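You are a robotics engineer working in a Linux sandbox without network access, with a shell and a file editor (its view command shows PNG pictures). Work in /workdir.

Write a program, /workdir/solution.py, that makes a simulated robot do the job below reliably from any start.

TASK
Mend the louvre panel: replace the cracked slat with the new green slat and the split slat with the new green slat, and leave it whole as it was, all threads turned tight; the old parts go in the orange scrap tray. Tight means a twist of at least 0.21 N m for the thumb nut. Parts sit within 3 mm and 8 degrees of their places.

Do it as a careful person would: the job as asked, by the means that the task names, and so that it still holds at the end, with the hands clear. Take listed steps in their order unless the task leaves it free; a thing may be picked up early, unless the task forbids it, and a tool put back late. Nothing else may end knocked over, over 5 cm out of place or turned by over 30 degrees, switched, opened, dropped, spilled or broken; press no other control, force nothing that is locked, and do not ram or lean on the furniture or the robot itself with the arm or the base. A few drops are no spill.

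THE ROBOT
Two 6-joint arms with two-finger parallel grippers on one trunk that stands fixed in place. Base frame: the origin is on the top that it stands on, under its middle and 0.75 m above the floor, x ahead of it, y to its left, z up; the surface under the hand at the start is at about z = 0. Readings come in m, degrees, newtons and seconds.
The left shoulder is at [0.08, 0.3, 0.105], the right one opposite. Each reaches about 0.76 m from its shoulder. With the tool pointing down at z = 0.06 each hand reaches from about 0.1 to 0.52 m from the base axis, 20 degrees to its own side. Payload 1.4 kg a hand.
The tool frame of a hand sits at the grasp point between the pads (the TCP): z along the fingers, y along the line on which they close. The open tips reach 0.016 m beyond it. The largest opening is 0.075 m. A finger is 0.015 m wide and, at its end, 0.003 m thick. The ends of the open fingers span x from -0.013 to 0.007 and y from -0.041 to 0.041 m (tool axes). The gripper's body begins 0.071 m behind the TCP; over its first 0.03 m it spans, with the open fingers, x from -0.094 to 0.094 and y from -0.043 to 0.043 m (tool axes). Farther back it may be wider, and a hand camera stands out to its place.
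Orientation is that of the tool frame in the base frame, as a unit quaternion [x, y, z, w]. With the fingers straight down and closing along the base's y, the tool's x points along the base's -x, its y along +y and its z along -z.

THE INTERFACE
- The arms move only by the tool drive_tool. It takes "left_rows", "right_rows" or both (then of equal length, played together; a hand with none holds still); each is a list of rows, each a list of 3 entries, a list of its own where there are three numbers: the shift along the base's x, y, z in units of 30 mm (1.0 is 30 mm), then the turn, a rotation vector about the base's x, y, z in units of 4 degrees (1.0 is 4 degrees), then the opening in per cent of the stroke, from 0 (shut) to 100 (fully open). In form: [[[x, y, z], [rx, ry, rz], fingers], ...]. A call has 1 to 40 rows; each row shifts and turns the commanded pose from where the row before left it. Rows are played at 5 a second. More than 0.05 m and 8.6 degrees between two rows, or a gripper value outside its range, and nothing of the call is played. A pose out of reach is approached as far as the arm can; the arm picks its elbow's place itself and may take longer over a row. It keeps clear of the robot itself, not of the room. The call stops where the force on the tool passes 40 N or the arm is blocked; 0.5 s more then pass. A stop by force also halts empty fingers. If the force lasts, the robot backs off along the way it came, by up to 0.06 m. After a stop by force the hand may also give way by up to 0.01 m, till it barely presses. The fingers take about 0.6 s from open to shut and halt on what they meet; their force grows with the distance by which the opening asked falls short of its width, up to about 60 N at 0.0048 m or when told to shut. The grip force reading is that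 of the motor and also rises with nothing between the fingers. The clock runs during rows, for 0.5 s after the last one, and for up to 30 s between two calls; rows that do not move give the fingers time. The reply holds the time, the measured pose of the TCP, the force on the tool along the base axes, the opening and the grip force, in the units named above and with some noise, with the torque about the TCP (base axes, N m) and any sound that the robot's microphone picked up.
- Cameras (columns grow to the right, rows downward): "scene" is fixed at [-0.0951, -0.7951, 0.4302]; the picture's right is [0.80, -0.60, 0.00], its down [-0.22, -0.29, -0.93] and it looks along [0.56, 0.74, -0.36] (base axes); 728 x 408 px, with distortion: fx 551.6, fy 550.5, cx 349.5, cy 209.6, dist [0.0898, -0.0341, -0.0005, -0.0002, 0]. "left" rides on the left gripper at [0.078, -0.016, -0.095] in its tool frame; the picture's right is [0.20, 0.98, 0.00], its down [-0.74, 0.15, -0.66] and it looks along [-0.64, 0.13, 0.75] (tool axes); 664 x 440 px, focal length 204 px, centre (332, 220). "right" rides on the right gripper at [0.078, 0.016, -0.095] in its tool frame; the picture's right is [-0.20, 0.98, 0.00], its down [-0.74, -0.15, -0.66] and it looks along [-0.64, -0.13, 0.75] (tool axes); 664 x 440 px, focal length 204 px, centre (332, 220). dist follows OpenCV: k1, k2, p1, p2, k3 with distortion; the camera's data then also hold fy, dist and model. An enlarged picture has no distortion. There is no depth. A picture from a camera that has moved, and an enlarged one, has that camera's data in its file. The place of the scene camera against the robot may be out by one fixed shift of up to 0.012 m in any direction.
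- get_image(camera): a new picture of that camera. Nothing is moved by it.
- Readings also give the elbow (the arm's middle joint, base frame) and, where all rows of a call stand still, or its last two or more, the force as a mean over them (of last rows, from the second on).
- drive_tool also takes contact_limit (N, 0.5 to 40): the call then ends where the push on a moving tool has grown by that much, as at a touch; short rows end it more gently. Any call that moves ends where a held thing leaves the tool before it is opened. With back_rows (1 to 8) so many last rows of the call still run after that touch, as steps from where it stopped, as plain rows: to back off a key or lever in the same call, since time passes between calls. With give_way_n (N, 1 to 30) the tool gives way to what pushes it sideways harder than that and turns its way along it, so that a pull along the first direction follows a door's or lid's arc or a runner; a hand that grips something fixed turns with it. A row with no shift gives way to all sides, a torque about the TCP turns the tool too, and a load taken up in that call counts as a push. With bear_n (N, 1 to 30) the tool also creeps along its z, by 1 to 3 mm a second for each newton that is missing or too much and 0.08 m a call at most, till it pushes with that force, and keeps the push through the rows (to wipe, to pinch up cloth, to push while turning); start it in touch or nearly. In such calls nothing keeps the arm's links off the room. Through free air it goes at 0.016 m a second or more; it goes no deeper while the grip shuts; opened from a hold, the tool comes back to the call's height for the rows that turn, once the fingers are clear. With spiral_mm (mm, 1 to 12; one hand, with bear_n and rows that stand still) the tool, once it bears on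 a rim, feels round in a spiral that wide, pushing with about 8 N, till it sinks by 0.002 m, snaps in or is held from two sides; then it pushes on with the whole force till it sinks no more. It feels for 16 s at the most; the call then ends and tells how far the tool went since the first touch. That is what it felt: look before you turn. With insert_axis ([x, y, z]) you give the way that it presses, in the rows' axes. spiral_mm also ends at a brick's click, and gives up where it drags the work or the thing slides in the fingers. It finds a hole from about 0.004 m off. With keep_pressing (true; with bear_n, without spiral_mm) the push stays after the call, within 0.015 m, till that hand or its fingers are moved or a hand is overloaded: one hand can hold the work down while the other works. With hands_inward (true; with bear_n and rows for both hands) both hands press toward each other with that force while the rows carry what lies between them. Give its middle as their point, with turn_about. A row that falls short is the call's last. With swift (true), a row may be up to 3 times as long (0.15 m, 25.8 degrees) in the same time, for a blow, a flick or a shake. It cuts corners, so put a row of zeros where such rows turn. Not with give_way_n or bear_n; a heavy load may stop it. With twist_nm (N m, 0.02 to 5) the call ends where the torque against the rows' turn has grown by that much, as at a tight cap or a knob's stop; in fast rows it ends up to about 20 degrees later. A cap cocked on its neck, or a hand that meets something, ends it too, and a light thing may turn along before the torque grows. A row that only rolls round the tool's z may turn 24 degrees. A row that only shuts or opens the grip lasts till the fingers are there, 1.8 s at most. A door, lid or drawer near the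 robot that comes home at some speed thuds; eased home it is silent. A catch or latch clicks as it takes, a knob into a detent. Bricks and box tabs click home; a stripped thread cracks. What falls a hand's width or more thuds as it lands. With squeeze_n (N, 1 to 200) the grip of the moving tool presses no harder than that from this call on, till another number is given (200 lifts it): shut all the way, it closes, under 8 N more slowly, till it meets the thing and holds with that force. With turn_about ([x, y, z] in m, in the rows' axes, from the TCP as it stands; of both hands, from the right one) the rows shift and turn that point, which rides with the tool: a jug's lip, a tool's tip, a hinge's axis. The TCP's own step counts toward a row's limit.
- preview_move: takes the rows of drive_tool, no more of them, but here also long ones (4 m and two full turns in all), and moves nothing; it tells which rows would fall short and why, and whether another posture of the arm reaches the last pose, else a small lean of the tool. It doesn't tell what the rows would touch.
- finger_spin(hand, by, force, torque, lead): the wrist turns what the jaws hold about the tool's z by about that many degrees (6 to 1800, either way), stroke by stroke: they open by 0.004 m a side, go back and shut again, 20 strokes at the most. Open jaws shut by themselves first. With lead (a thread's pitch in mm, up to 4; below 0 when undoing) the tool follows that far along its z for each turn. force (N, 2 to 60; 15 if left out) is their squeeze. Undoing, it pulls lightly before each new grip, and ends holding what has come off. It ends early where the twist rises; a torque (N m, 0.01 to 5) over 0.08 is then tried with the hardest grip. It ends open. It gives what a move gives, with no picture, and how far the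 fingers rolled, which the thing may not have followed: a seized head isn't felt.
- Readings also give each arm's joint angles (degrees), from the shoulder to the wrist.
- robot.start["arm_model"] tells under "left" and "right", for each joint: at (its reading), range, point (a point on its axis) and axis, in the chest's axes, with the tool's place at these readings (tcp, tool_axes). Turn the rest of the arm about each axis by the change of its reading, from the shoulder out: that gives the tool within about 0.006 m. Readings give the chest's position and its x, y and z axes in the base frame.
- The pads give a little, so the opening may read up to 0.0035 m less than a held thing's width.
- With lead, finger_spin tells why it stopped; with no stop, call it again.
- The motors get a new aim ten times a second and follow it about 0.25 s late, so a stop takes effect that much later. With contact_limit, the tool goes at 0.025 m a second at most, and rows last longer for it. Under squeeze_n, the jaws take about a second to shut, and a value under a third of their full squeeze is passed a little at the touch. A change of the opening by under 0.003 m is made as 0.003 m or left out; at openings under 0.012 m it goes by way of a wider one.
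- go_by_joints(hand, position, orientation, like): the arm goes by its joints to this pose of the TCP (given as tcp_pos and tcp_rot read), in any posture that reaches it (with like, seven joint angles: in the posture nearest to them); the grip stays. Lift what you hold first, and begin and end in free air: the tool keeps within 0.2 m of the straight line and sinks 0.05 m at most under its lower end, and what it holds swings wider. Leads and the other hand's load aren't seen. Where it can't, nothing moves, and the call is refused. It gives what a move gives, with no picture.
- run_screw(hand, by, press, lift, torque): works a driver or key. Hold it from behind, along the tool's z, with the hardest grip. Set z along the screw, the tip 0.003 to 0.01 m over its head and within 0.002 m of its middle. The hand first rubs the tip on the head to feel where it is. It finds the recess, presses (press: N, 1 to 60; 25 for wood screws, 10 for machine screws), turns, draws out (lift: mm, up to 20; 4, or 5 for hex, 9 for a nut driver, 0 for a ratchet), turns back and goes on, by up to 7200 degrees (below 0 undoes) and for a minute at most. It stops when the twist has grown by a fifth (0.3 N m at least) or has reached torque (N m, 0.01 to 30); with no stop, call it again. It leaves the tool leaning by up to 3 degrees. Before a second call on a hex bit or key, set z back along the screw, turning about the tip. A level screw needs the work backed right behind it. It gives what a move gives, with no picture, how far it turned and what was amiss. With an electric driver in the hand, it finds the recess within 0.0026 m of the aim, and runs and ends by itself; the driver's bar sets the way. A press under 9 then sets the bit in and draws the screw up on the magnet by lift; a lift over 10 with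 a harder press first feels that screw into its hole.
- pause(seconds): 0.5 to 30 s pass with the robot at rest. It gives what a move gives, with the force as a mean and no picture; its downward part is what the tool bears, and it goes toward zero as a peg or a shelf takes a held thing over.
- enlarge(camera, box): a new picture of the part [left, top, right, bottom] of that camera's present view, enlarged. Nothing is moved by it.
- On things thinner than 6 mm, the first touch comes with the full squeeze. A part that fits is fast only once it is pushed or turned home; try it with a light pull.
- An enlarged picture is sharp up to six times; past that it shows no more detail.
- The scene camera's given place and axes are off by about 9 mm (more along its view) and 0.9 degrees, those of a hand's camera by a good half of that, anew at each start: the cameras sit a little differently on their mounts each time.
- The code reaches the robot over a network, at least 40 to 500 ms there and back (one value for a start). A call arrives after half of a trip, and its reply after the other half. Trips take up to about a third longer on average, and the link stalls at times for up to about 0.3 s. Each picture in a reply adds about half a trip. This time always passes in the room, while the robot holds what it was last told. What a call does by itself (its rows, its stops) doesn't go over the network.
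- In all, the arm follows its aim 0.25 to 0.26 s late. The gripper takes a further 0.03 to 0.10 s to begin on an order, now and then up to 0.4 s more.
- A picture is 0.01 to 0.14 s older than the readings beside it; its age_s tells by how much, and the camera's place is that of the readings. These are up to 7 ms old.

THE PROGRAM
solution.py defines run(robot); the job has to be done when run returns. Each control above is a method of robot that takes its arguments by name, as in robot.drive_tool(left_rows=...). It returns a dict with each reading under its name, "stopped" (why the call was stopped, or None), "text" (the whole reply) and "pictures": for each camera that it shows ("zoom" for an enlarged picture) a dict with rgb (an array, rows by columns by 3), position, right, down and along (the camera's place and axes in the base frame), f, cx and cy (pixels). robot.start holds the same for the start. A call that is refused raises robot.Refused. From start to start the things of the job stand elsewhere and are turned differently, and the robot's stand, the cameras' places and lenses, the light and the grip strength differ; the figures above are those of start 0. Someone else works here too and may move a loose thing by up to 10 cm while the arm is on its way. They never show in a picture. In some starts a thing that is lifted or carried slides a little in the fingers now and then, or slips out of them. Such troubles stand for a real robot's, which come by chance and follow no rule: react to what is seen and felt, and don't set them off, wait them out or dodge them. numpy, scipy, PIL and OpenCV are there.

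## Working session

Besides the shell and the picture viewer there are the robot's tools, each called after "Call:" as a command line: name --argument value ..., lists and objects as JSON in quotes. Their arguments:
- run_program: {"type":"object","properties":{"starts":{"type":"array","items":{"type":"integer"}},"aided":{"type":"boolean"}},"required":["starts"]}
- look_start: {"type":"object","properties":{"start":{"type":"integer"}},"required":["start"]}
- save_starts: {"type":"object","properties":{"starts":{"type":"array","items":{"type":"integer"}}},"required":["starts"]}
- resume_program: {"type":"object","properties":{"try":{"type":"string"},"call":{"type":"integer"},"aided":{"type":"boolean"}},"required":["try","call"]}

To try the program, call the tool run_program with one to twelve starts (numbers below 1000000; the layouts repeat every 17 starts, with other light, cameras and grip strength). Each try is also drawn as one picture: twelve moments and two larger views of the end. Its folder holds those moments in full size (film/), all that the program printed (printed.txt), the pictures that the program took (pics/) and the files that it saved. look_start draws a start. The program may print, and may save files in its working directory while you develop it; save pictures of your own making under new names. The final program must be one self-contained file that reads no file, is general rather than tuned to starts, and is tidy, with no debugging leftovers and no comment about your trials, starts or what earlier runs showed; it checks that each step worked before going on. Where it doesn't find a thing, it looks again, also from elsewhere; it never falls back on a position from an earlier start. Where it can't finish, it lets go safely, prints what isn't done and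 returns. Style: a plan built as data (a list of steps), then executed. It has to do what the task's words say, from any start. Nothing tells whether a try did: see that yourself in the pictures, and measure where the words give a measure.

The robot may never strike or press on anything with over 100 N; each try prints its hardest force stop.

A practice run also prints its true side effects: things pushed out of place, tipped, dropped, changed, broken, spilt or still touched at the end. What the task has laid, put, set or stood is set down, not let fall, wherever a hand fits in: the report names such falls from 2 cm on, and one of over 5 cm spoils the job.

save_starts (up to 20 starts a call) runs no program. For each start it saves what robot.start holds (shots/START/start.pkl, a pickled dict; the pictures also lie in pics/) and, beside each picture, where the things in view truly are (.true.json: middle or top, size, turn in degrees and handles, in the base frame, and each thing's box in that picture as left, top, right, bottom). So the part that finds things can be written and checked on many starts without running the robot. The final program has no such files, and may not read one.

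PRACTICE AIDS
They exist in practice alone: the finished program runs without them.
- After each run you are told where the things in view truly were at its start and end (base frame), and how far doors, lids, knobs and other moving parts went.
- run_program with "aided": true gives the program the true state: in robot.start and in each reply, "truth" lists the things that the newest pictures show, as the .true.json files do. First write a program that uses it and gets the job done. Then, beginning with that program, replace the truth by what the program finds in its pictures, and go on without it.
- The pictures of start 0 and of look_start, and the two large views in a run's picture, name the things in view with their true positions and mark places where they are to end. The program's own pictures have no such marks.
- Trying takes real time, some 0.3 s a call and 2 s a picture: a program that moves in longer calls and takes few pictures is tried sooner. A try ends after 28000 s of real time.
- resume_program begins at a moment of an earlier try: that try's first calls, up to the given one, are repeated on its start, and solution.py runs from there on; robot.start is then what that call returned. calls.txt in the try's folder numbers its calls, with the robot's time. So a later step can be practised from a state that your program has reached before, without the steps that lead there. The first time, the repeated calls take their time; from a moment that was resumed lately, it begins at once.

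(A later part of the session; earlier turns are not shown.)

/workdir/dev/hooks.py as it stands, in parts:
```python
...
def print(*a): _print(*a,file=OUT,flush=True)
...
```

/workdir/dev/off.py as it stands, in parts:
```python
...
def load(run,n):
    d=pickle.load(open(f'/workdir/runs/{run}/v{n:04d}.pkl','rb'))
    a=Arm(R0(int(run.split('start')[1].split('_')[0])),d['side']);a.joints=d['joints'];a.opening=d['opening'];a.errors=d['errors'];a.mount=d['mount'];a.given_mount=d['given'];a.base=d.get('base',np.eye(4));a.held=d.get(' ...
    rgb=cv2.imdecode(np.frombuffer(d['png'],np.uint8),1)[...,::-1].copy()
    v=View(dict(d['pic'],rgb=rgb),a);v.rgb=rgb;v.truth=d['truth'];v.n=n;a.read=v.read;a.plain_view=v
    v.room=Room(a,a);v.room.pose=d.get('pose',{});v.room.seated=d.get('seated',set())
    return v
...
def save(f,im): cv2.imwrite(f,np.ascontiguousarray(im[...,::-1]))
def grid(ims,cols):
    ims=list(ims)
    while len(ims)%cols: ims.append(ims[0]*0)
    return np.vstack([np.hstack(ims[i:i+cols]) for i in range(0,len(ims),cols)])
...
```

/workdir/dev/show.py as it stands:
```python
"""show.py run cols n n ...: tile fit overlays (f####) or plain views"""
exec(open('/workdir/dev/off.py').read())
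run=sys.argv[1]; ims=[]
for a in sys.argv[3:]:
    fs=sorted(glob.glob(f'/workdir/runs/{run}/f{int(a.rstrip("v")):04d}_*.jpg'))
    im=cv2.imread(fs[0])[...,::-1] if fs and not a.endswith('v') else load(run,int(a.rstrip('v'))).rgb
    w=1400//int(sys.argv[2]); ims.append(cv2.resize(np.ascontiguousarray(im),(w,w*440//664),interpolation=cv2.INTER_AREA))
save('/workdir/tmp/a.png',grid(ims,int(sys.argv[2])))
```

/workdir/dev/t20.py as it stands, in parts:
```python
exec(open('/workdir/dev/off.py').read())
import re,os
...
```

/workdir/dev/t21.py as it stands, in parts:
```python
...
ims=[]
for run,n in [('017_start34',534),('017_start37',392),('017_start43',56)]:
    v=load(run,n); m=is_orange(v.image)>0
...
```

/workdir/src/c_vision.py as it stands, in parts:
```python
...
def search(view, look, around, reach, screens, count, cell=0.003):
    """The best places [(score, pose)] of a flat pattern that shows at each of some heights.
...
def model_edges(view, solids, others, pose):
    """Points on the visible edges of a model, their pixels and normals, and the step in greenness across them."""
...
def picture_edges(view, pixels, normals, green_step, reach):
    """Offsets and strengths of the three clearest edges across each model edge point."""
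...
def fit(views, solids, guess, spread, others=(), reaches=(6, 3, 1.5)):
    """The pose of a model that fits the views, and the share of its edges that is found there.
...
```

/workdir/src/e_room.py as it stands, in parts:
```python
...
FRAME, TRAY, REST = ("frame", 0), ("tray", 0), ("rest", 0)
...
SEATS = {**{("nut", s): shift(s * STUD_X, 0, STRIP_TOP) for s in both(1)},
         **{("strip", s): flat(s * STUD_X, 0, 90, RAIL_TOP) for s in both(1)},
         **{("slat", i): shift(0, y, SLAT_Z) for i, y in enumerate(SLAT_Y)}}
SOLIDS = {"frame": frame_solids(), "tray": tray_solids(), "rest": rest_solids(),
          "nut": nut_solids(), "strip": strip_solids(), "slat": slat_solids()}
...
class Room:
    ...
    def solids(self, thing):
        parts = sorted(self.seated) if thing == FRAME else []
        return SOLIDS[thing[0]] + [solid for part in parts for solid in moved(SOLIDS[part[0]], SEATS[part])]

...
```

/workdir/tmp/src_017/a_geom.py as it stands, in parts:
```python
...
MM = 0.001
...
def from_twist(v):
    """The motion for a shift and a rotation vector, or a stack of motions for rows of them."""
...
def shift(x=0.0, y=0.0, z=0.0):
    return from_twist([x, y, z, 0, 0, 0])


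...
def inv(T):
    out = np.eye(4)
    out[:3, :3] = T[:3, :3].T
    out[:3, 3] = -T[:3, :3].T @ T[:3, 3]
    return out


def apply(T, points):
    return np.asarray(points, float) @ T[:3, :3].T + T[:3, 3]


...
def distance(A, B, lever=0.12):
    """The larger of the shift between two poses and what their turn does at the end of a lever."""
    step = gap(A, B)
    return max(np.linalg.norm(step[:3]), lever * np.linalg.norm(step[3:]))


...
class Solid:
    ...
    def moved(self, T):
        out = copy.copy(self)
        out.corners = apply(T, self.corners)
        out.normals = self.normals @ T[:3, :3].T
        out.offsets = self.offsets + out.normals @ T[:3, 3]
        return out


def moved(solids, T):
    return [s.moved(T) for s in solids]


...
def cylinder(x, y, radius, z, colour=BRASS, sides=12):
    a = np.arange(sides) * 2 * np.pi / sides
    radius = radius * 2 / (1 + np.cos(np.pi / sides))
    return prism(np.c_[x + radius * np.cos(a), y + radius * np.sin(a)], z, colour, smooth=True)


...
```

View /workdir/tmp/a.png

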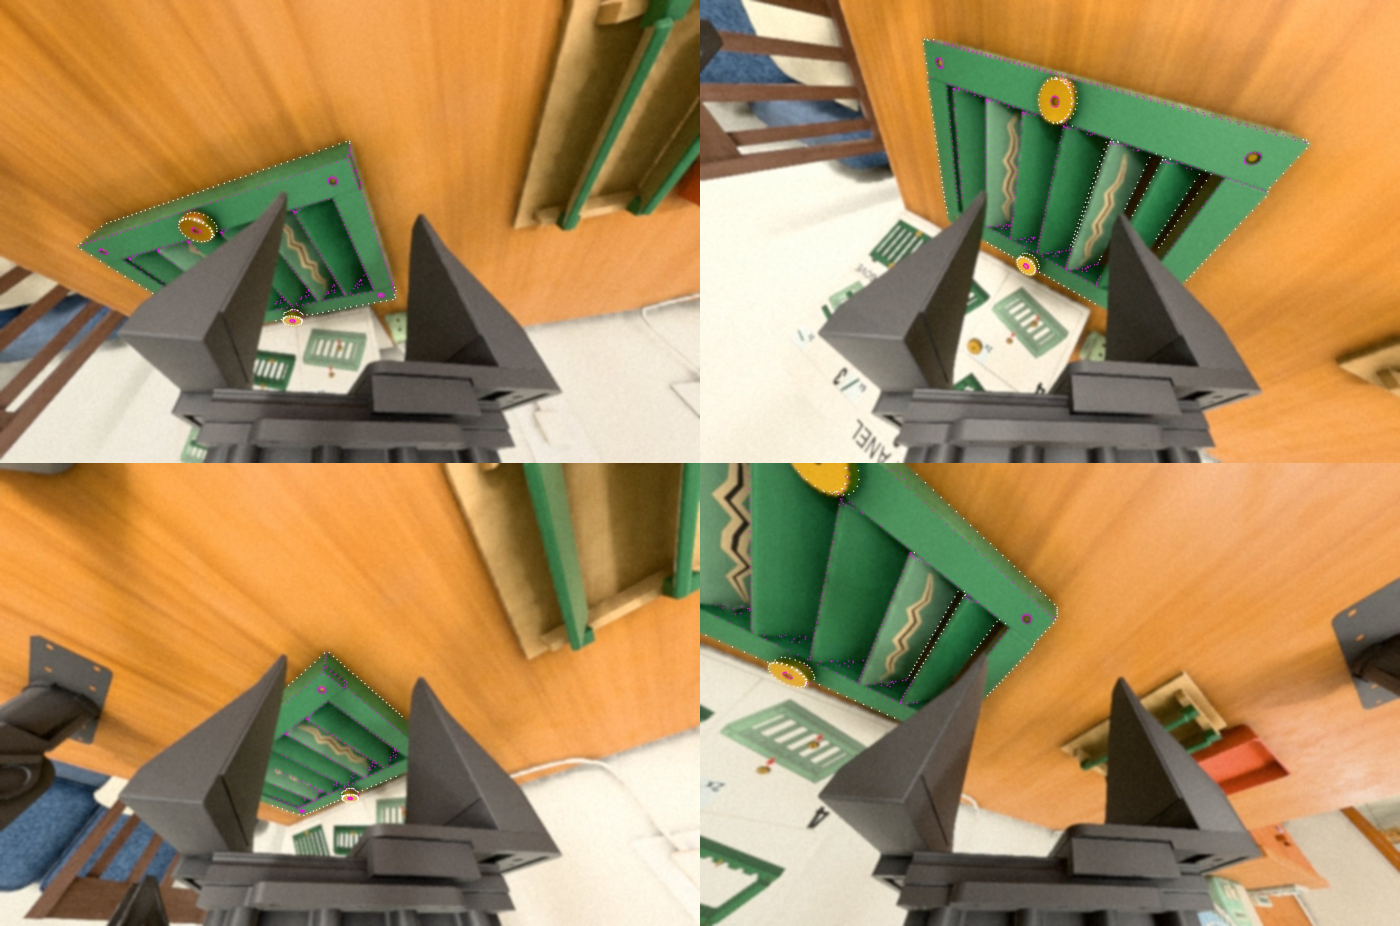

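```bash
cd /workdir && cat > dev/t22.py <<'E'
exec(open('/workdir/dev/off.py').read())
import re
def marks(v,solids,pose,others=()):
    pts,px,nm,g=model_edges(v,solids,others,pose)
    off,st=picture_edges(v,px,nm,g,2.5)
    z=apply(inv(v.camera)@pose,pts)[:,2]; tol=np.maximum(1.5,MM*v.f/z)
    im=cv2.resize(v.rgb,None,fx=3,fy=3,interpolation=cv2.INTER_CUBIC)
    for p,o,s,t,gg in zip(px*3,off,st,tol,g):
        if not gg: continue
        ok=((abs(o)<t)&(s>.1)).any(); far=(s>.1).any()
        cv2.circle(im,(int(p[0]),int(p[1])),2,(255,255,255) if ok else (0,100,255) if far else (255,0,0),-1)
    c=np.int32(np.clip(px.mean(0)*3,[350,250],[1992-350,1320-250])); return im[c[1]-250:c[1]+250,c[0]-350:c[0]+350]
run='017_start37'; txt=open(f'/workdir/runs/{run}/out.txt').read(); ims=[]
for n in (83,85,87,91):
    v=load(run,n); m=re.search(r'fit \[%d\] 60 \[(.*?)\]'%n,txt); t=np.array(m.group(1).replace('|','').split(),float)
    pose=from_twist(np.r_[t[:3]/1000,np.radians(t[3:])]); ims.append(marks(v,v.room.solids(FRAME),pose))
save('/workdir/tmp/a.png',grid(ims,2))
E
python3 dev/t22.py; for f in runs/01[5-7]_start*/out.txt; do echo -n "$f  "; awk '/=== step 0/,/=== step 3/' $f | grep "fit \[" | awk '{n=$2; if(n!=p){if(p!="")printf "%s ",m; m=0}; if($NF>m)m=$NF; p=n} END{print m}'; done | cut -c6-170
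```

```text
015_start10/out.txt  0.53 0.65 0.66 0.68 0.60 0.54 0.65 0.44 0.48 0.49 0.45 0.43 0.30 0.54 0.41
015_start12/out.txt  0.59 0.68 0.53 0.73 0.64 0.47 0.66 0.46 0.51 0.46 0.62 0.39 0.30 0.44 0.37
015_start2/out.txt  0.61 0.67 0.73 0.75 0.65 0.47 0.67 0.49 0.57 0.52 0.48 0.43 0.30 0.38 0.40
015_start7/out.txt  0.51 0.69 0.53 0.73 0.62 0.35 0.66 0.42 0.49 0.56 0.53 0.43 0.36 0.57 0.46
016_start20/out.txt  0.57 0.70 0.50 0.66 0.56 0.38 0.64 0.37 0.44 0.52 0.47 0.42 0.25 0.57 0.43
016_start21/out.txt  0.66 0.68 0.66 0.75 0.65 0.38 0.64 0.42 0.55 0.56 0.48 0.47 0.30 0.62 0.44
016_start22/out.txt  0.57 0.66 0.56 0.69 0.60 0.40 0.71 0.43 0.55 0.54 0.51 0.52 0.51 0.57 0.43
016_start23/out.txt  0.56 0.68 0.52 0.72 0.63 0.41 0.67 0.45 0.54 0.45 0.51 0.48 0.43 0.51 0.43
016_start25/out.txt  0.55 0.65 0.66 0.70 0.67 0.50 0.55 0.44 0.47 0.58 0.49 0.44 0.37 0.57 0.41
016_start26/out.txt  0.49 0.66 0.64 0.66 0.64 0.45 0.61 0.40 0.50 0.52 0.38 0.42 0.32 0.56 0.40
016_start27/out.txt  0.48 0.68 0.52 0.70 0.63 0.40 0.67 0.45 0.54 0.55 0.55 0.43 0.41 0.56 0.42
016_start28/out.txt  0.59 0.69 0.56 0.69 0.62 0.41 0.70 0.42 0.47 0.55 0.47 0.50 0.39 0.50 0.36
016_start29/out.txt  0.55 0.71 0.55 0.68 0.69 0.46 0.71 0.49 0.56 0.55 0.52 0.42 0.52 0.46 0.44
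016_start30/out.txt  0.56 0.68 0.55 0.71 0.69 0.50 0.72 0.53 0.56 0.50 0.50 0.49 0.33 0.51 0.35
016_start31/out.txt  0.48 0.67 0.66 0.74 0.68 0.40 0.61 0.47 0.50 0.50 0.57 0.37 1.00 0.56 0.38
016_start33/out.txt  0.62 0.70 0.64 0.75 0.66 0.54 0.72 0.48 0.56 0.54 0.53 0.52 0.39 0.60 0.49
017_start34/out.txt  0.56 0.68 0.70 0.76 0.60 0.48 0.68 0.50 0.56 0.56 0.43 0.44 0.24 0.54 0.40
017_start35/out.txt  0.50 0.68 0.53 0.75 0.65 0.42 0.65 0.41 0.55 0.45 0.40 0.43 0.27 0.48 0.28
017_start36/out.txt  0.56 0.66 0.71 0.72 0.71 0.42 0.70 0.51 0.52 0.56 0.56 0.45 1.00 0.59 0.42
017_start37/out.txt  0.65 0.67 0.66 0.74 0.70 0.66 0.74 0.53 0.52 0.50 0.33 0.32 0.31 0.44 0.36 0.44 0.33 0.39 0.30 0.49 0.34 0.42 0.35 0.14 0.32 0.55 0.34 0.46 0.40
017_start38/out.txt  0.56 0.64 0.52 0.70 0.60 0.35 0.66 0.43 0.52 0.59 0.51 0.46 0.87 0.60 0.43
017_start39/out.txt  0.59 0.68 0.65 0.74 0.67 0.45 0.77 0.47 0.52 0.56 0.52 0.56 0.50 0.46 0.37
017_start40/out.txt  0.63 0.69 0.53 0.71 0.58 0.39 0.62 0.39 0.49 0.47 0.51 0.47 1.00 0.59 0.46 0.60
017_start41/out.txt  0.64 0.68 0.53 0.76 0.61 0.39 0.69 0.44 0.56 0.46 0.47 0.35 0.87 0.52 0.45
017_start42/out.txt  0.60 0.68 0.51 0.75 0.67 0.41 0.73 0.44 0.52 0.50 0.50 0.47 1.00 0.59 0.43
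017_start43/out.txt  0.42 0.66 0.47 0.68 0.57 0.34 0.67 0.45 0.48 0.54 0.49 0.44 1.00 0.57 0.43
017_start44/out.txt  0.55 0.71 0.74 0.76 0.67 0.52 0.73 0.51 0.56 0.54 0.49 0.43 1.00 0.60 0.47
017_start46/out.txt  0.61 0.68 0.70 0.74 0.66 0.42 0.67 0.45 0.52 0.55 0.58 0.48 0.43 0.60 0.50
```

View /workdir/tmp/a.png

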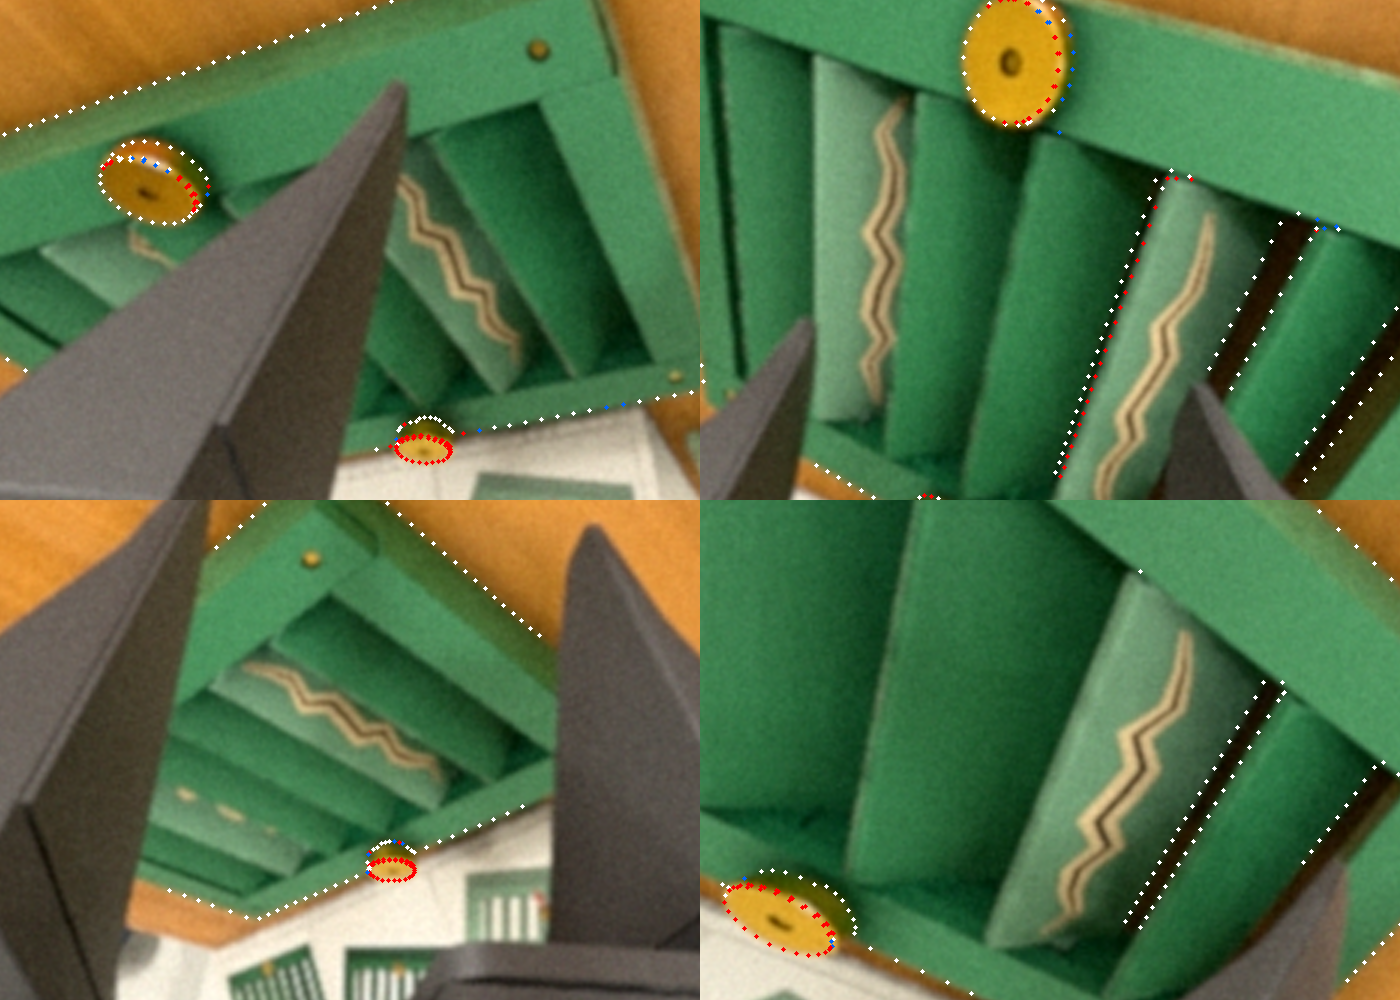

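```bash
cd /workdir && cat > dev/t23.py <<'E'
exec(open('/workdir/dev/off.py').read())
import re
from multiprocessing import Pool
plain=[cylinder(0,0,0.014,(0.0056,0.014),sides=12),cylinder(0,0,0.0074,(0,0.0057),sides=8)]
S=SOLIDS['frame']+[s for p in sorted(SEATS) for s in moved(plain if p[0]=='nut' else SOLIDS[p[0]],SEATS[p])]
def job(run):
    txt=open(f'/workdir/runs/{run}/out.txt').read().split('=== step 3')[0]; out=[]
    fits=re.findall(r'fit \[(\d+)\] 60 \[(.*?)\] moved.*\] ([\d.]+)',txt); ns=[f[0] for f in fits]
    for n,t,s in fits:
        if ns.count(n)>1: continue
        v=load(run,int(n)); t=np.array(t.replace('|','').split(),float); pose=from_twist(np.r_[t[:3]/1000,np.radians(t[3:])])
        p,sh=fit([v],S,pose,(10,10,10,3,3,3),reaches=(3,1.5))
        bad=[fit([v],S,pose@d,(10,10,10,3,3,3),reaches=(10,5,3,1.5)) for d in (shift(y=.03),shift(x=.025))]
        out.append('%s>%.2f(%s)'%(s,sh,','.join('%.2f'%b for q,b in bad if distance(q,p)>.004)))
    return run[4:]+' '+' '.join(out)
for r in Pool(2).map(job,['017_start37','017_start35','017_start43']): print(r)
E
python3 dev/t23.py
```

```text
start37 0.67>0.96(0.08,0.03) 0.66>0.76(0.06,0.10) 0.74>0.83(0.08,0.09) 0.70>0.94(0.02,0.02) 0.66>0.68(0.09,0.02) 0.74>0.80(0.18,0.06) 0.53>0.79(0.07,0.07) 0.52>0.83(0.12,0.08) 0.33>0.64(0.08,0.43) 0.32>0.58(0.02,0.07) 0.31>0.82(0.00,0.13) 0.44>0.65(0.01,0.02) 0.36>0.79(0.09,0.04) 0.33>0.60(0.08,0.19) 0.39>0.61(0.02,0.07) 0.30>0.82(0.01,0.13) 0.49>0.93(0.00,0.10) 0.34>0.79(0.09,0.03) 0.35>0.65(0.09,0.51) 0.14>0.17(0.02,0.06) 0.32>0.93(0.01,0.08) 0.55>0.88(0.01,0.00) 0.34>0.79(0.11,0.03) 0.40>0.82(0.08,0.23) 0.41>0.61(0.01,0.06) 0.33>0.74(0.01,0.56) 0.52>0.88(0.00,0.05) 0.36>0.79(0.08,0.04)
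start35 0.68>0.94(0.04,0.28) 0.53>0.58(0.06,0.08) 0.75>0.85(0.08,0.07) 0.65>0.94(0.05,0.02) 0.42>0.71(0.08,0.06) 0.65>0.80(0.15,0.09) 0.41>0.62(0.05,0.05) 0.55>0.88(0.18,0.08) 0.40>1.00(0.11,0.54) 0.43>0.69(0.05,0.10) 0.27>0.83(0.00,0.19) 0.48>1.00(0.00,0.01) 0.28>0.60(0.08,0.04)
start43 0.66>0.92(0.04,0.28) 0.47>0.51(0.13,0.11) 0.68>0.85(0.06,0.08) 0.57>0.90(0.06,0.09) 0.34>0.57(0.08,0.07) 0.67>0.79(0.13,0.16) 0.45>0.83(0.10,0.08) 0.48>0.85(0.16,0.06) 0.49>0.95(0.06,0.36) 0.44>0.60(0.05,0.09) 1.00>1.00(0.00,0.35) 0.57>0.94(0.00,0.09) 0.43>0.94(0.11,0.03)
```

```bash
cd /workdir && for s in 34 35 36 39 40; do echo "== $s"; grep -n "TROUBLE\|DROPPED\|FAILED\|=== end\|located" runs/017_start$s/out.txt | cut -c1-210; done
```

```text
== 34
90:DROPPED ('nut', 1) [441.5 -167.9 56.7 | -0.25 0.41 7.21] in frame [91.5 -13.7 56.4 | -0.11 0.26 -0.09] #211
91:TROUBLE a nut slipped out of the fingers #212
95:  located ('nut', 1) [451.0 -165.5 35.3 | 1.04 -2.40 -139.42] in frame [101.5 -13.2 35.8 | 0.91 -2.58 -146.83] []
196:  located ('slat', 1) [206.3 51.8 9.7 | 35.78 1.26 6.07] in frame [-115.2 232.1 8.7 | 35.27 -0.84 -1.02] []
220:  located ('slat', 1) [322.0 340.4 12.5 | 32.34 -0.60 -2.64] in frame [36.1 503.7 8.7 | 31.76 -2.51 -9.75] []
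437:=== end: call 1030, clock 2020, real 3043
== 35
134:DROPPED ('slat', 4) [332.9 116.8 108.0 | 50.12 -0.71 -1.18] in frame [-39.2 296.7 109.4 | 50.22 -0.34 -0.11] #354
135:TROUBLE a slat slipped out of the fingers #355
139:  located ('slat', 4) [345.1 65.0 6.7 | 65.49 9.63 14.78] in frame [-25.8 245.3 8.0 | 65.51 10.15 15.81] []
161:DROPPED ('slat', 'new 0') [331.8 212.4 46.2 | -0.23 0.61 12.87] in frame [-42.0 392.4 47.7 | -0.15 0.48 13.95] #423
182:DROPPED ('slat', 1) [372.7 19.6 82.9 | 0.23 0.22 -1.07] in frame [4.3 200.4 85.7 | 0.58 -0.55 -0.13] #474
183:TROUBLE a slat slipped out of the fingers #475
188:  located ('slat', 1) [377.9 46.7 8.0 | 61.02 -0.90 0.25] in frame [6.8 228.5 5.9 | 60.73 -0.41 1.17] []
197:DROPPED ('slat', 1) [373.1 49.6 18.2 | 50.98 0.94 -0.78] in frame [2.0 231.4 16.1 | 50.68 1.35 0.16] #512
198:TROUBLE a slat slipped out of the fingers #513
203:  located ('slat', 1) [377.2 27.4 8.6 | 62.61 -0.85 0.73] in frame [5.6 210.2 6.8 | 62.32 -0.10 1.59] []
305:  located ('nut', 1) [483.3 -409.9 92.0 | 138.52 -61.30 -49.55] in frame [119.6 -225.5 94.1 | 138.33 -60.19 -48.72] []
330:  located ('nut', 1) [549.1 -412.2 5.7 | -36.04 25.89 -107.22] in frame [185.5 -227.6 7.9 | -36.54 24.91 -106.52] []
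352:  located ('nut', 1) [493.2 -409.1 87.3 | 20.51 -137.27 -12.51] in frame [129.6 -224.5 89.4 | 21.37 -137.10 -11.30] []
366:  located ('nut', 1) [567.8 -462.7 17.6 | -35.85 -133.22 15.80] in frame [205.1 -277.6 20.3 | -35.07 -133.61 16.99] []
378:  located ('nut', 1) [563.2 -450.5 21.0 | -77.26 -118.08 32.62] in frame [200.3 -265.5 23.6 | -76.72 -118.84 33.72] []
390:  located ('nut', 1) [530.7 -431.5 58.1 | -79.17 57.97 47.10] in frame [167.4 -246.7 60.5 | -80.31 57.69 47.53] []
403:  located ('nut', 1) [564.0 -423.0 0.7 | -58.24 10.69 -146.44] in frame [200.7 -238.2 3.0 | -58.27 9.34 -145.81] []
404:TROUBLE a nut cannot be got hold of #930
418:  located ('nut', 1) [652.9 -449.8 31.8 | 70.93 -58.52 58.42] in frame [289.9 -263.2 34.5 | 70.99 -57.64 59.44] []
425:TROUBLE the right arm met something on its way #974
432:TROUBLE the right arm met something on its way #977
439:TROUBLE the right arm met something on its way #980
447:TROUBLE the right arm met something on its way #982
457:TROUBLE the right arm met something on its way #985
458:FAILED
== 36
195:DROPPED ('slat', 1) [312.5 53.9 13.6 | 50.27 -0.02 -1.14] in frame [-18.3 230.8 17.0 | 50.69 -1.92 -3.19] #512
196:TROUBLE a slat slipped out of the fingers #513
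201:  located ('slat', 1) [314.2 33.9 10.6 | 38.72 1.26 2.55] in frame [-22.4 211.1 9.1 | 38.16 0.57 0.47] []
269:DROPPED ('strip', -1) [302.9 -288.8 78.8 | -0.06 0.20 39.48] in frame [-45.7 -110.2 78.0 | 0.15 0.43 37.64] #688
270:TROUBLE a strip slipped out of the fingers #689
274:  located ('strip', -1) [303.6 -295.1 38.4 | 1.50 -1.00 39.62] in frame [-44.6 -115.2 39.3 | 1.42 -0.99 37.43] []
326:DROPPED ('nut', 1) [440.9 -267.2 62.3 | -0.30 -0.49 2.25] in frame [92.1 -94.8 62.3 | -0.62 -0.44 -0.02] #819
327:TROUBLE a nut slipped out of the fingers #820
333:  located ('nut', 1) [443.6 -269.1 35.0 | 1.61 -0.85 -126.44] in frame [95.5 -94.6 36.8 | 1.59 -1.05 -128.70] []
460:=== end: call 1104, clock 1682, real 2815
== 39
103:DROPPED ('strip', -1) [305.2 -285.6 76.9 | -0.12 -0.55 39.50] in frame [1.1 -111.0 77.5 | -0.42 -0.57 49.68] #239
104:TROUBLE a strip slipped out of the fingers #240
108:  located ('strip', -1) [305.7 -283.4 40.4 | 3.28 -2.94 40.74] in frame [1.5 -107.7 42.4 | 3.40 -2.67 50.89] []
129:DROPPED ('strip', 1) [395.6 -202.2 79.2 | 0.11 0.18 74.84] in frame [75.6 -13.1 79.6 | 0.28 0.20 84.86] #298
130:TROUBLE a strip slipped out of the fingers #299
134:  located ('strip', 1) [387.9 -203.3 40.4 | 0.39 0.33 74.40] in frame [68.2 -14.0 41.2 | 0.18 0.18 84.75] []
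167:DROPPED ('slat', 4) [320.9 302.2 108.7 | 50.09 -0.11 0.74] in frame [-86.1 469.5 109.4 | 49.98 4.52 10.21] #402
168:TROUBLE a slat slipped out of the fingers #403
173:  located ('slat', 4) [315.8 329.7 8.1 | 58.86 8.24 14.78] in frame [-96.3 495.7 8.8 | 58.22 13.68 23.96] []
186:DROPPED ('slat', 'new 0') [331.8 -70.8 86.3 | 0.35 -0.31 -9.70] in frame [-9.4 104.4 86.7 | 0.37 -0.09 0.51] #438
187:TROUBLE a slat slipped out of the fingers #439
193:  located ('slat', 'new 0') [339.9 -62.4 42.9 | -39.29 8.87 -7.79] in frame [-5.0 114.8 43.1 | -39.89 5.19 2.22] []
253:  located ('slat', 'new 1') [336.5 160.6 23.8 | 1.02 0.63 -2.02] in frame [-42.0 333.5 28.5 | 1.47 0.23 7.90] []
302:DROPPED ('strip', 1) [375.4 -217.6 80.1 | -0.15 -0.60 67.85] in frame [60.5 -31.5 82.2 | 0.03 -1.48 78.00] #704
303:TROUBLE a strip slipped out of the fingers #705
307:  located ('strip', 1) [370.4 -219.6 38.6 | 0.25 0.92 66.59] in frame [53.3 -33.5 40.2 | -0.15 0.58 76.85] []
339:DROPPED ('strip', -1) [306.5 -264.4 81.9 | -0.04 0.19 44.91] in frame [-1.8 -89.0 82.3 | -0.04 0.16 55.18] #788
340:TROUBLE a strip slipped out of the fingers #789
344:  located ('strip', -1) [305.5 -268.0 38.9 | 0.80 -0.98 44.75] in frame [-1.4 -93.0 39.7 | 1.07 -0.88 55.00] []
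379:TROUBLE a nut slipped out of the fingers #868
382:  located ('nut', 1) [498.5 -416.6 12.4 | 91.14 142.11 0.44] in frame [214.9 -205.8 13.2 | 78.02 149.64 1.43] []
395:  located ('nut', 1) [494.7 -408.2 2.6 | 36.60 14.26 -91.87] in frame [209.6 -198.3 3.3 | 34.05 16.83 -82.08] []
406:  located ('nut', 1) [499.3 -414.9 12.2 | 173.53 43.90 0.66] in frame [215.4 -204.1 12.9 | 168.65 59.13 0.57] []
420:  located ('nut', 1) [498.7 -416.3 11.8 | 87.14 156.78 0.04] in frame [215.1 -205.6 12.5 | 72.75 163.83 -0.39] []
438:  located ('nut', 1) [177.4 41.3 2.9 | -3.96 -2.24 79.12] in frame [-182.5 187.6 1.5 | -4.08 -2.35 89.37] []
564:=== end: call 1265, clock 1815, real 2945
== 40
117:TROUBLE a strip slipped out of the fingers #251
121:  located ('strip', -1) False in frame False []
163:  located ('slat', 4) [355.2 37.2 6.2 | 35.34 -2.80 -9.05] in frame [-20.0 223.2 7.3 | 35.38 -1.40 -3.59] []
193:  located ('slat', 'new 0') [359.3 212.1 28.5 | 0.54 -0.95 9.27] in frame [-33.0 397.7 29.5 | 0.52 -1.24 14.80] []
220:DROPPED ('slat', 1) [346.2 -246.5 56.8 | -0.18 0.80 -5.39] in frame [-1.7 -59.8 57.1 | 0.22 0.51 0.09] #510
251:DROPPED ('slat', 'new 1') [344.3 -19.9 86.4 | 0.30 -0.32 -4.79] in frame [-25.3 165.4 88.3 | 0.76 -0.58 0.69] #588
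252:TROUBLE a slat slipped out of the fingers #589
257:  located ('slat', 'new 1') [344.0 -10.6 21.0 | -39.29 3.51 -9.71] in frame [-25.6 173.2 21.2 | -39.36 1.50 -4.75] []
344:TROUBLE a strip does not go into its seat #784
393:TROUBLE the fingers did not get hold of a nut #890
537:=== end: call 1179, clock 1752, real 3015
```

```bash
cd /workdir && awk '/=== step 5/,/=== step 6/' runs/017_start35/out.txt | tail -8 | cut -c1-200; sed -n 292,312p runs/017_start35/out.txt | cut -c1-260; echo; sed -n 368,384p runs/017_start39/out.txt | cut -c1-260; grep -n "^#86[0-9]" runs/017_start39/log.txt | cut -c1-220
```

```text
   fit [201] 56 [367.8 -182.1 -0.0 | 0.44 0.02 -1.17] moved [1.1 0.4 -0.0 | 0.44 0.02 -0.25] 0.67
DEV gripped [-0.1 0.6 0.5 | -0.11 0.32 -0.14] 0.0265
> put_away right #209
   fit [215] 4 [460.0 -424.5 41.5 | 126.61 -127.82 -0.30] moved [0.8 -0.1 -0.8 | -0.01 0.05 -0.02] 0.72
DEV in hand [-0.1 0.0 0.5 | -0.00 0.32 0.00] -> [0.7 -0.1 -0.4 | -0.01 0.36 -0.02] 0.72
> lay_down right #215
DEV set down True [0.4 -0.8 -0.7 | -0.20 -0.28 -0.25] [1.  0.9 3.3] [-0.01  0.05 -0.02]
=== step 6 take off the near strip: call 225, clock 358, real 569
   fit [739] 4 [277.4 -180.1 28.1 | 0.38 -0.47 89.19] moved [0.1 0.0 0.5 | -0.10 0.10 0.15] 0.78
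DEV confirm ('strip', -1) [0.1 0.0 0.5 | -0.10 0.10 0.15] 0.78
=== step 14 put on the far nut: call 739, clock 1012, real 1377
> choose_grip right ('nut', 1) #739
  grip ('[0.0 0.0 18.0 | 0.00 -0.00 90.00]', 0.038, 0) part [460.4 -424.7 0.0 | 0.00 0.00 -0.71]
> pick_up right ('nut', 1) #739
> choose_grip right ('nut', 1) #739
  grip ('[0.0 0.0 18.0 | 0.00 -0.00 90.00]', 0.038, 0) part [460.4 -424.7 0.0 | 0.00 0.00 -0.71]
   fit [745, 748] 4 [460.2 -424.8 0.4 | -0.14 0.40 0.76] moved [-0.2 -0.1 0.4 | -0.14 0.40 0.76] 0.07
DEV seek [745, 748] [('0.010 0.06', '[460.2 -425.1 0.8 | -0.29 0.60 4.81]'), ('0.010 0.06', '[460.3 -425.0 0.8 | -0.28 0.49 5.24]'), ('0.009 0.07', '[460.2 -424.8 0.4 | -0.20 0.41 -2.04]')]
> look_for ('nut', 1) #748
> locate ('nut', 1) #748
DEV seek [752, 755, 758] [('0.002 0.55', '[476.8 -410.6 84.6 | 14.78 -137.69 0.31]'), ('0.002 0.00', '[524.5 -414.2 51.0 | -35.21 -137.37 -5.96]'), ('0.001 0.33', '[496.3 -410.0 69.8 | -127.02 6.21 31.64]')]
  located ('nut', 1) [483.3 -409.9 92.0 | 138.52 -61.30 -49.55] in frame [119.6 -225.5 94.1 | 138.33 -60.19 -48.72] []
> choose_grip right ('nut', 1) #758
  grip None part [483.3 -409.9 92.0 | 138.52 -61.30 -49.55]
> shift_fallen ('nut', 1) #758
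DEV spot [164.0 20.0 0.0 | 0.00 0.00 -90.00]
> pick_up right ('nut', 1) #760
> choose_grip right ('nut', 1) #760
  grip ('[0.0 10.5 9.8 | -69.28 69.28 69.28]', 0.038, 0) part [483.3 -409.9 92.0 | 138.52 -61.30 -49.55]

  grip ('[0.0 0.0 18.0 | 0.00 -0.00 90.00]', 0.038, 0) part [459.6 -420.3 0.0 | 0.00 0.00 -9.97]
> pick_up right ('nut', 1) #843
> choose_grip right ('nut', 1) #843
  grip ('[0.0 0.0 18.0 | 0.00 -0.00 90.00]', 0.038, 0) part [459.6 -420.3 0.0 | 0.00 0.00 -9.97]
   fit [849, 852] 4 [459.5 -420.7 -0.1 | 0.18 -0.06 -0.08] moved [-0.1 -0.3 -0.1 | 0.18 -0.06 -0.08] 0.82
   fit [849, 856] 4 [459.5 -420.8 -0.1 | 0.03 -0.06 -0.36] moved [0.1 -0.1 0.0 | 0.03 -0.06 -0.36] 0.86
DEV gripped [-0.2 -0.4 -1.0 | -0.01 -0.00 -0.12] 0.0262
   fit [867] 4 [457.4 -420.0 31.4 | 126.41 -126.67 -1.13] moved [-0.7 -0.2 -0.4 | -0.01 0.37 0.03] 0.47
DEV seek [867] [('0.017 0.41', '[457.4 -420.2 31.6 | 125.38 -127.25 -0.87]'), ('0.017 0.22', '[457.4 -420.2 31.7 | 126.22 -126.44 -0.71]'), ('0.000 0.00', '[457.2 -420.7 31.0 | 126.63 -126.83 -1.52]')]
DEV in hand [-0.2 0.0 -1.0 | 0.00 -0.00 0.00] -> [-0.9 -0.2 -1.5 | -0.01 0.36 0.03] 0.47
   #868 drive_tool stopped in row 3 (right hand): the held thing left the tool; the commanded pose is now the measured one
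TROUBLE a nut slipped out of the fingers #868
> locate ('nut', 1) #871
DEV seek [874, 877, 880] [('0.024 0.66', '[500.2 -417.6 2.8 | 173.84 -8.12 14.97]'), ('0.024 0.72', '[497.7 -417.4 5.5 | 171.82 -52.11 12.54]'), ('0.021 0.75', '[496.1 -417.1 7.0 | 46.43 163.83 0.68]')]
  located ('nut', 1) [498.5 -416.6 12.4 | 91.14 142.11 0.44] in frame [214.9 -205.8 13.2 | 78.02 149.64 1.43] []
> choose_grip right ('nut', 1) #880
  grip None part [498.5 -416.6 12.4 | 91.14 142.11 0.44]
650:#860 t=1123.0 right n=3 {} pos [ 462.1 -414.3   26.1] F [0.7, 0.2, -0.6] T [-0.02, -0.02, 0.0] open 38.0 grip 0 
651:#861 t=1124.2 right n=3 {} pos [ 460.6 -414.2   20.8] F [1.2, -0.1, 0.6] T [0.01, 0.0, -0.04] open 38.0 grip 0 
652:#862 t=1125.2 right n=2 {} pos [ 461.8 -414.    19.8] F [-0.2, 0.5, -0.4] T [0.06, 0.02, 0.01] open 38.0 grip 0 
653:#863 t=1126.1 right n=2 {} pos [ 461.1 -414.6   16.5] F [-0.4, -0.2, 0.2] T [-0.02, 0.01, 0.01] open 38.0 grip 0 
654:#864 t=1127.3 right n=2 {} pos [ 460.9 -414.8   16. ] F [-0.9, 0.5, 0.5] T [0.02, -0.01, 0.01] open 26.2 grip 51 
655:#865 t=1129.1 right n=6 {'contact_limit': 9.0} pos [ 459.3 -414.8   30.1] F [0.2, 0.5, -0.5] T [-0.02, 0.0, 0.01] open 26.2 grip 51 
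656:#868 t=1131.2 right n=3 {} pos [ 459.8 -414.8   77.4] F [-0.7, -0.1, -0.9] T [0.02, -0.01, 0.0] open 0.0 grip 38 stopped in row 3 (right hand): the held thing left the tool; the commanded pose is now the measured one
657:#869 t=1132.3 right n=2 {} pos [ 459.9 -414.5   77.1] F [0.2, -0.4, -0.3] T [-0.03, 0.02, -0.02] open 11.0 grip 0 
```

```bash
cd /workdir && python3 dev/show.py 017_start35 3 745 748 752 747v 755 758
```

```text
(no output)
```

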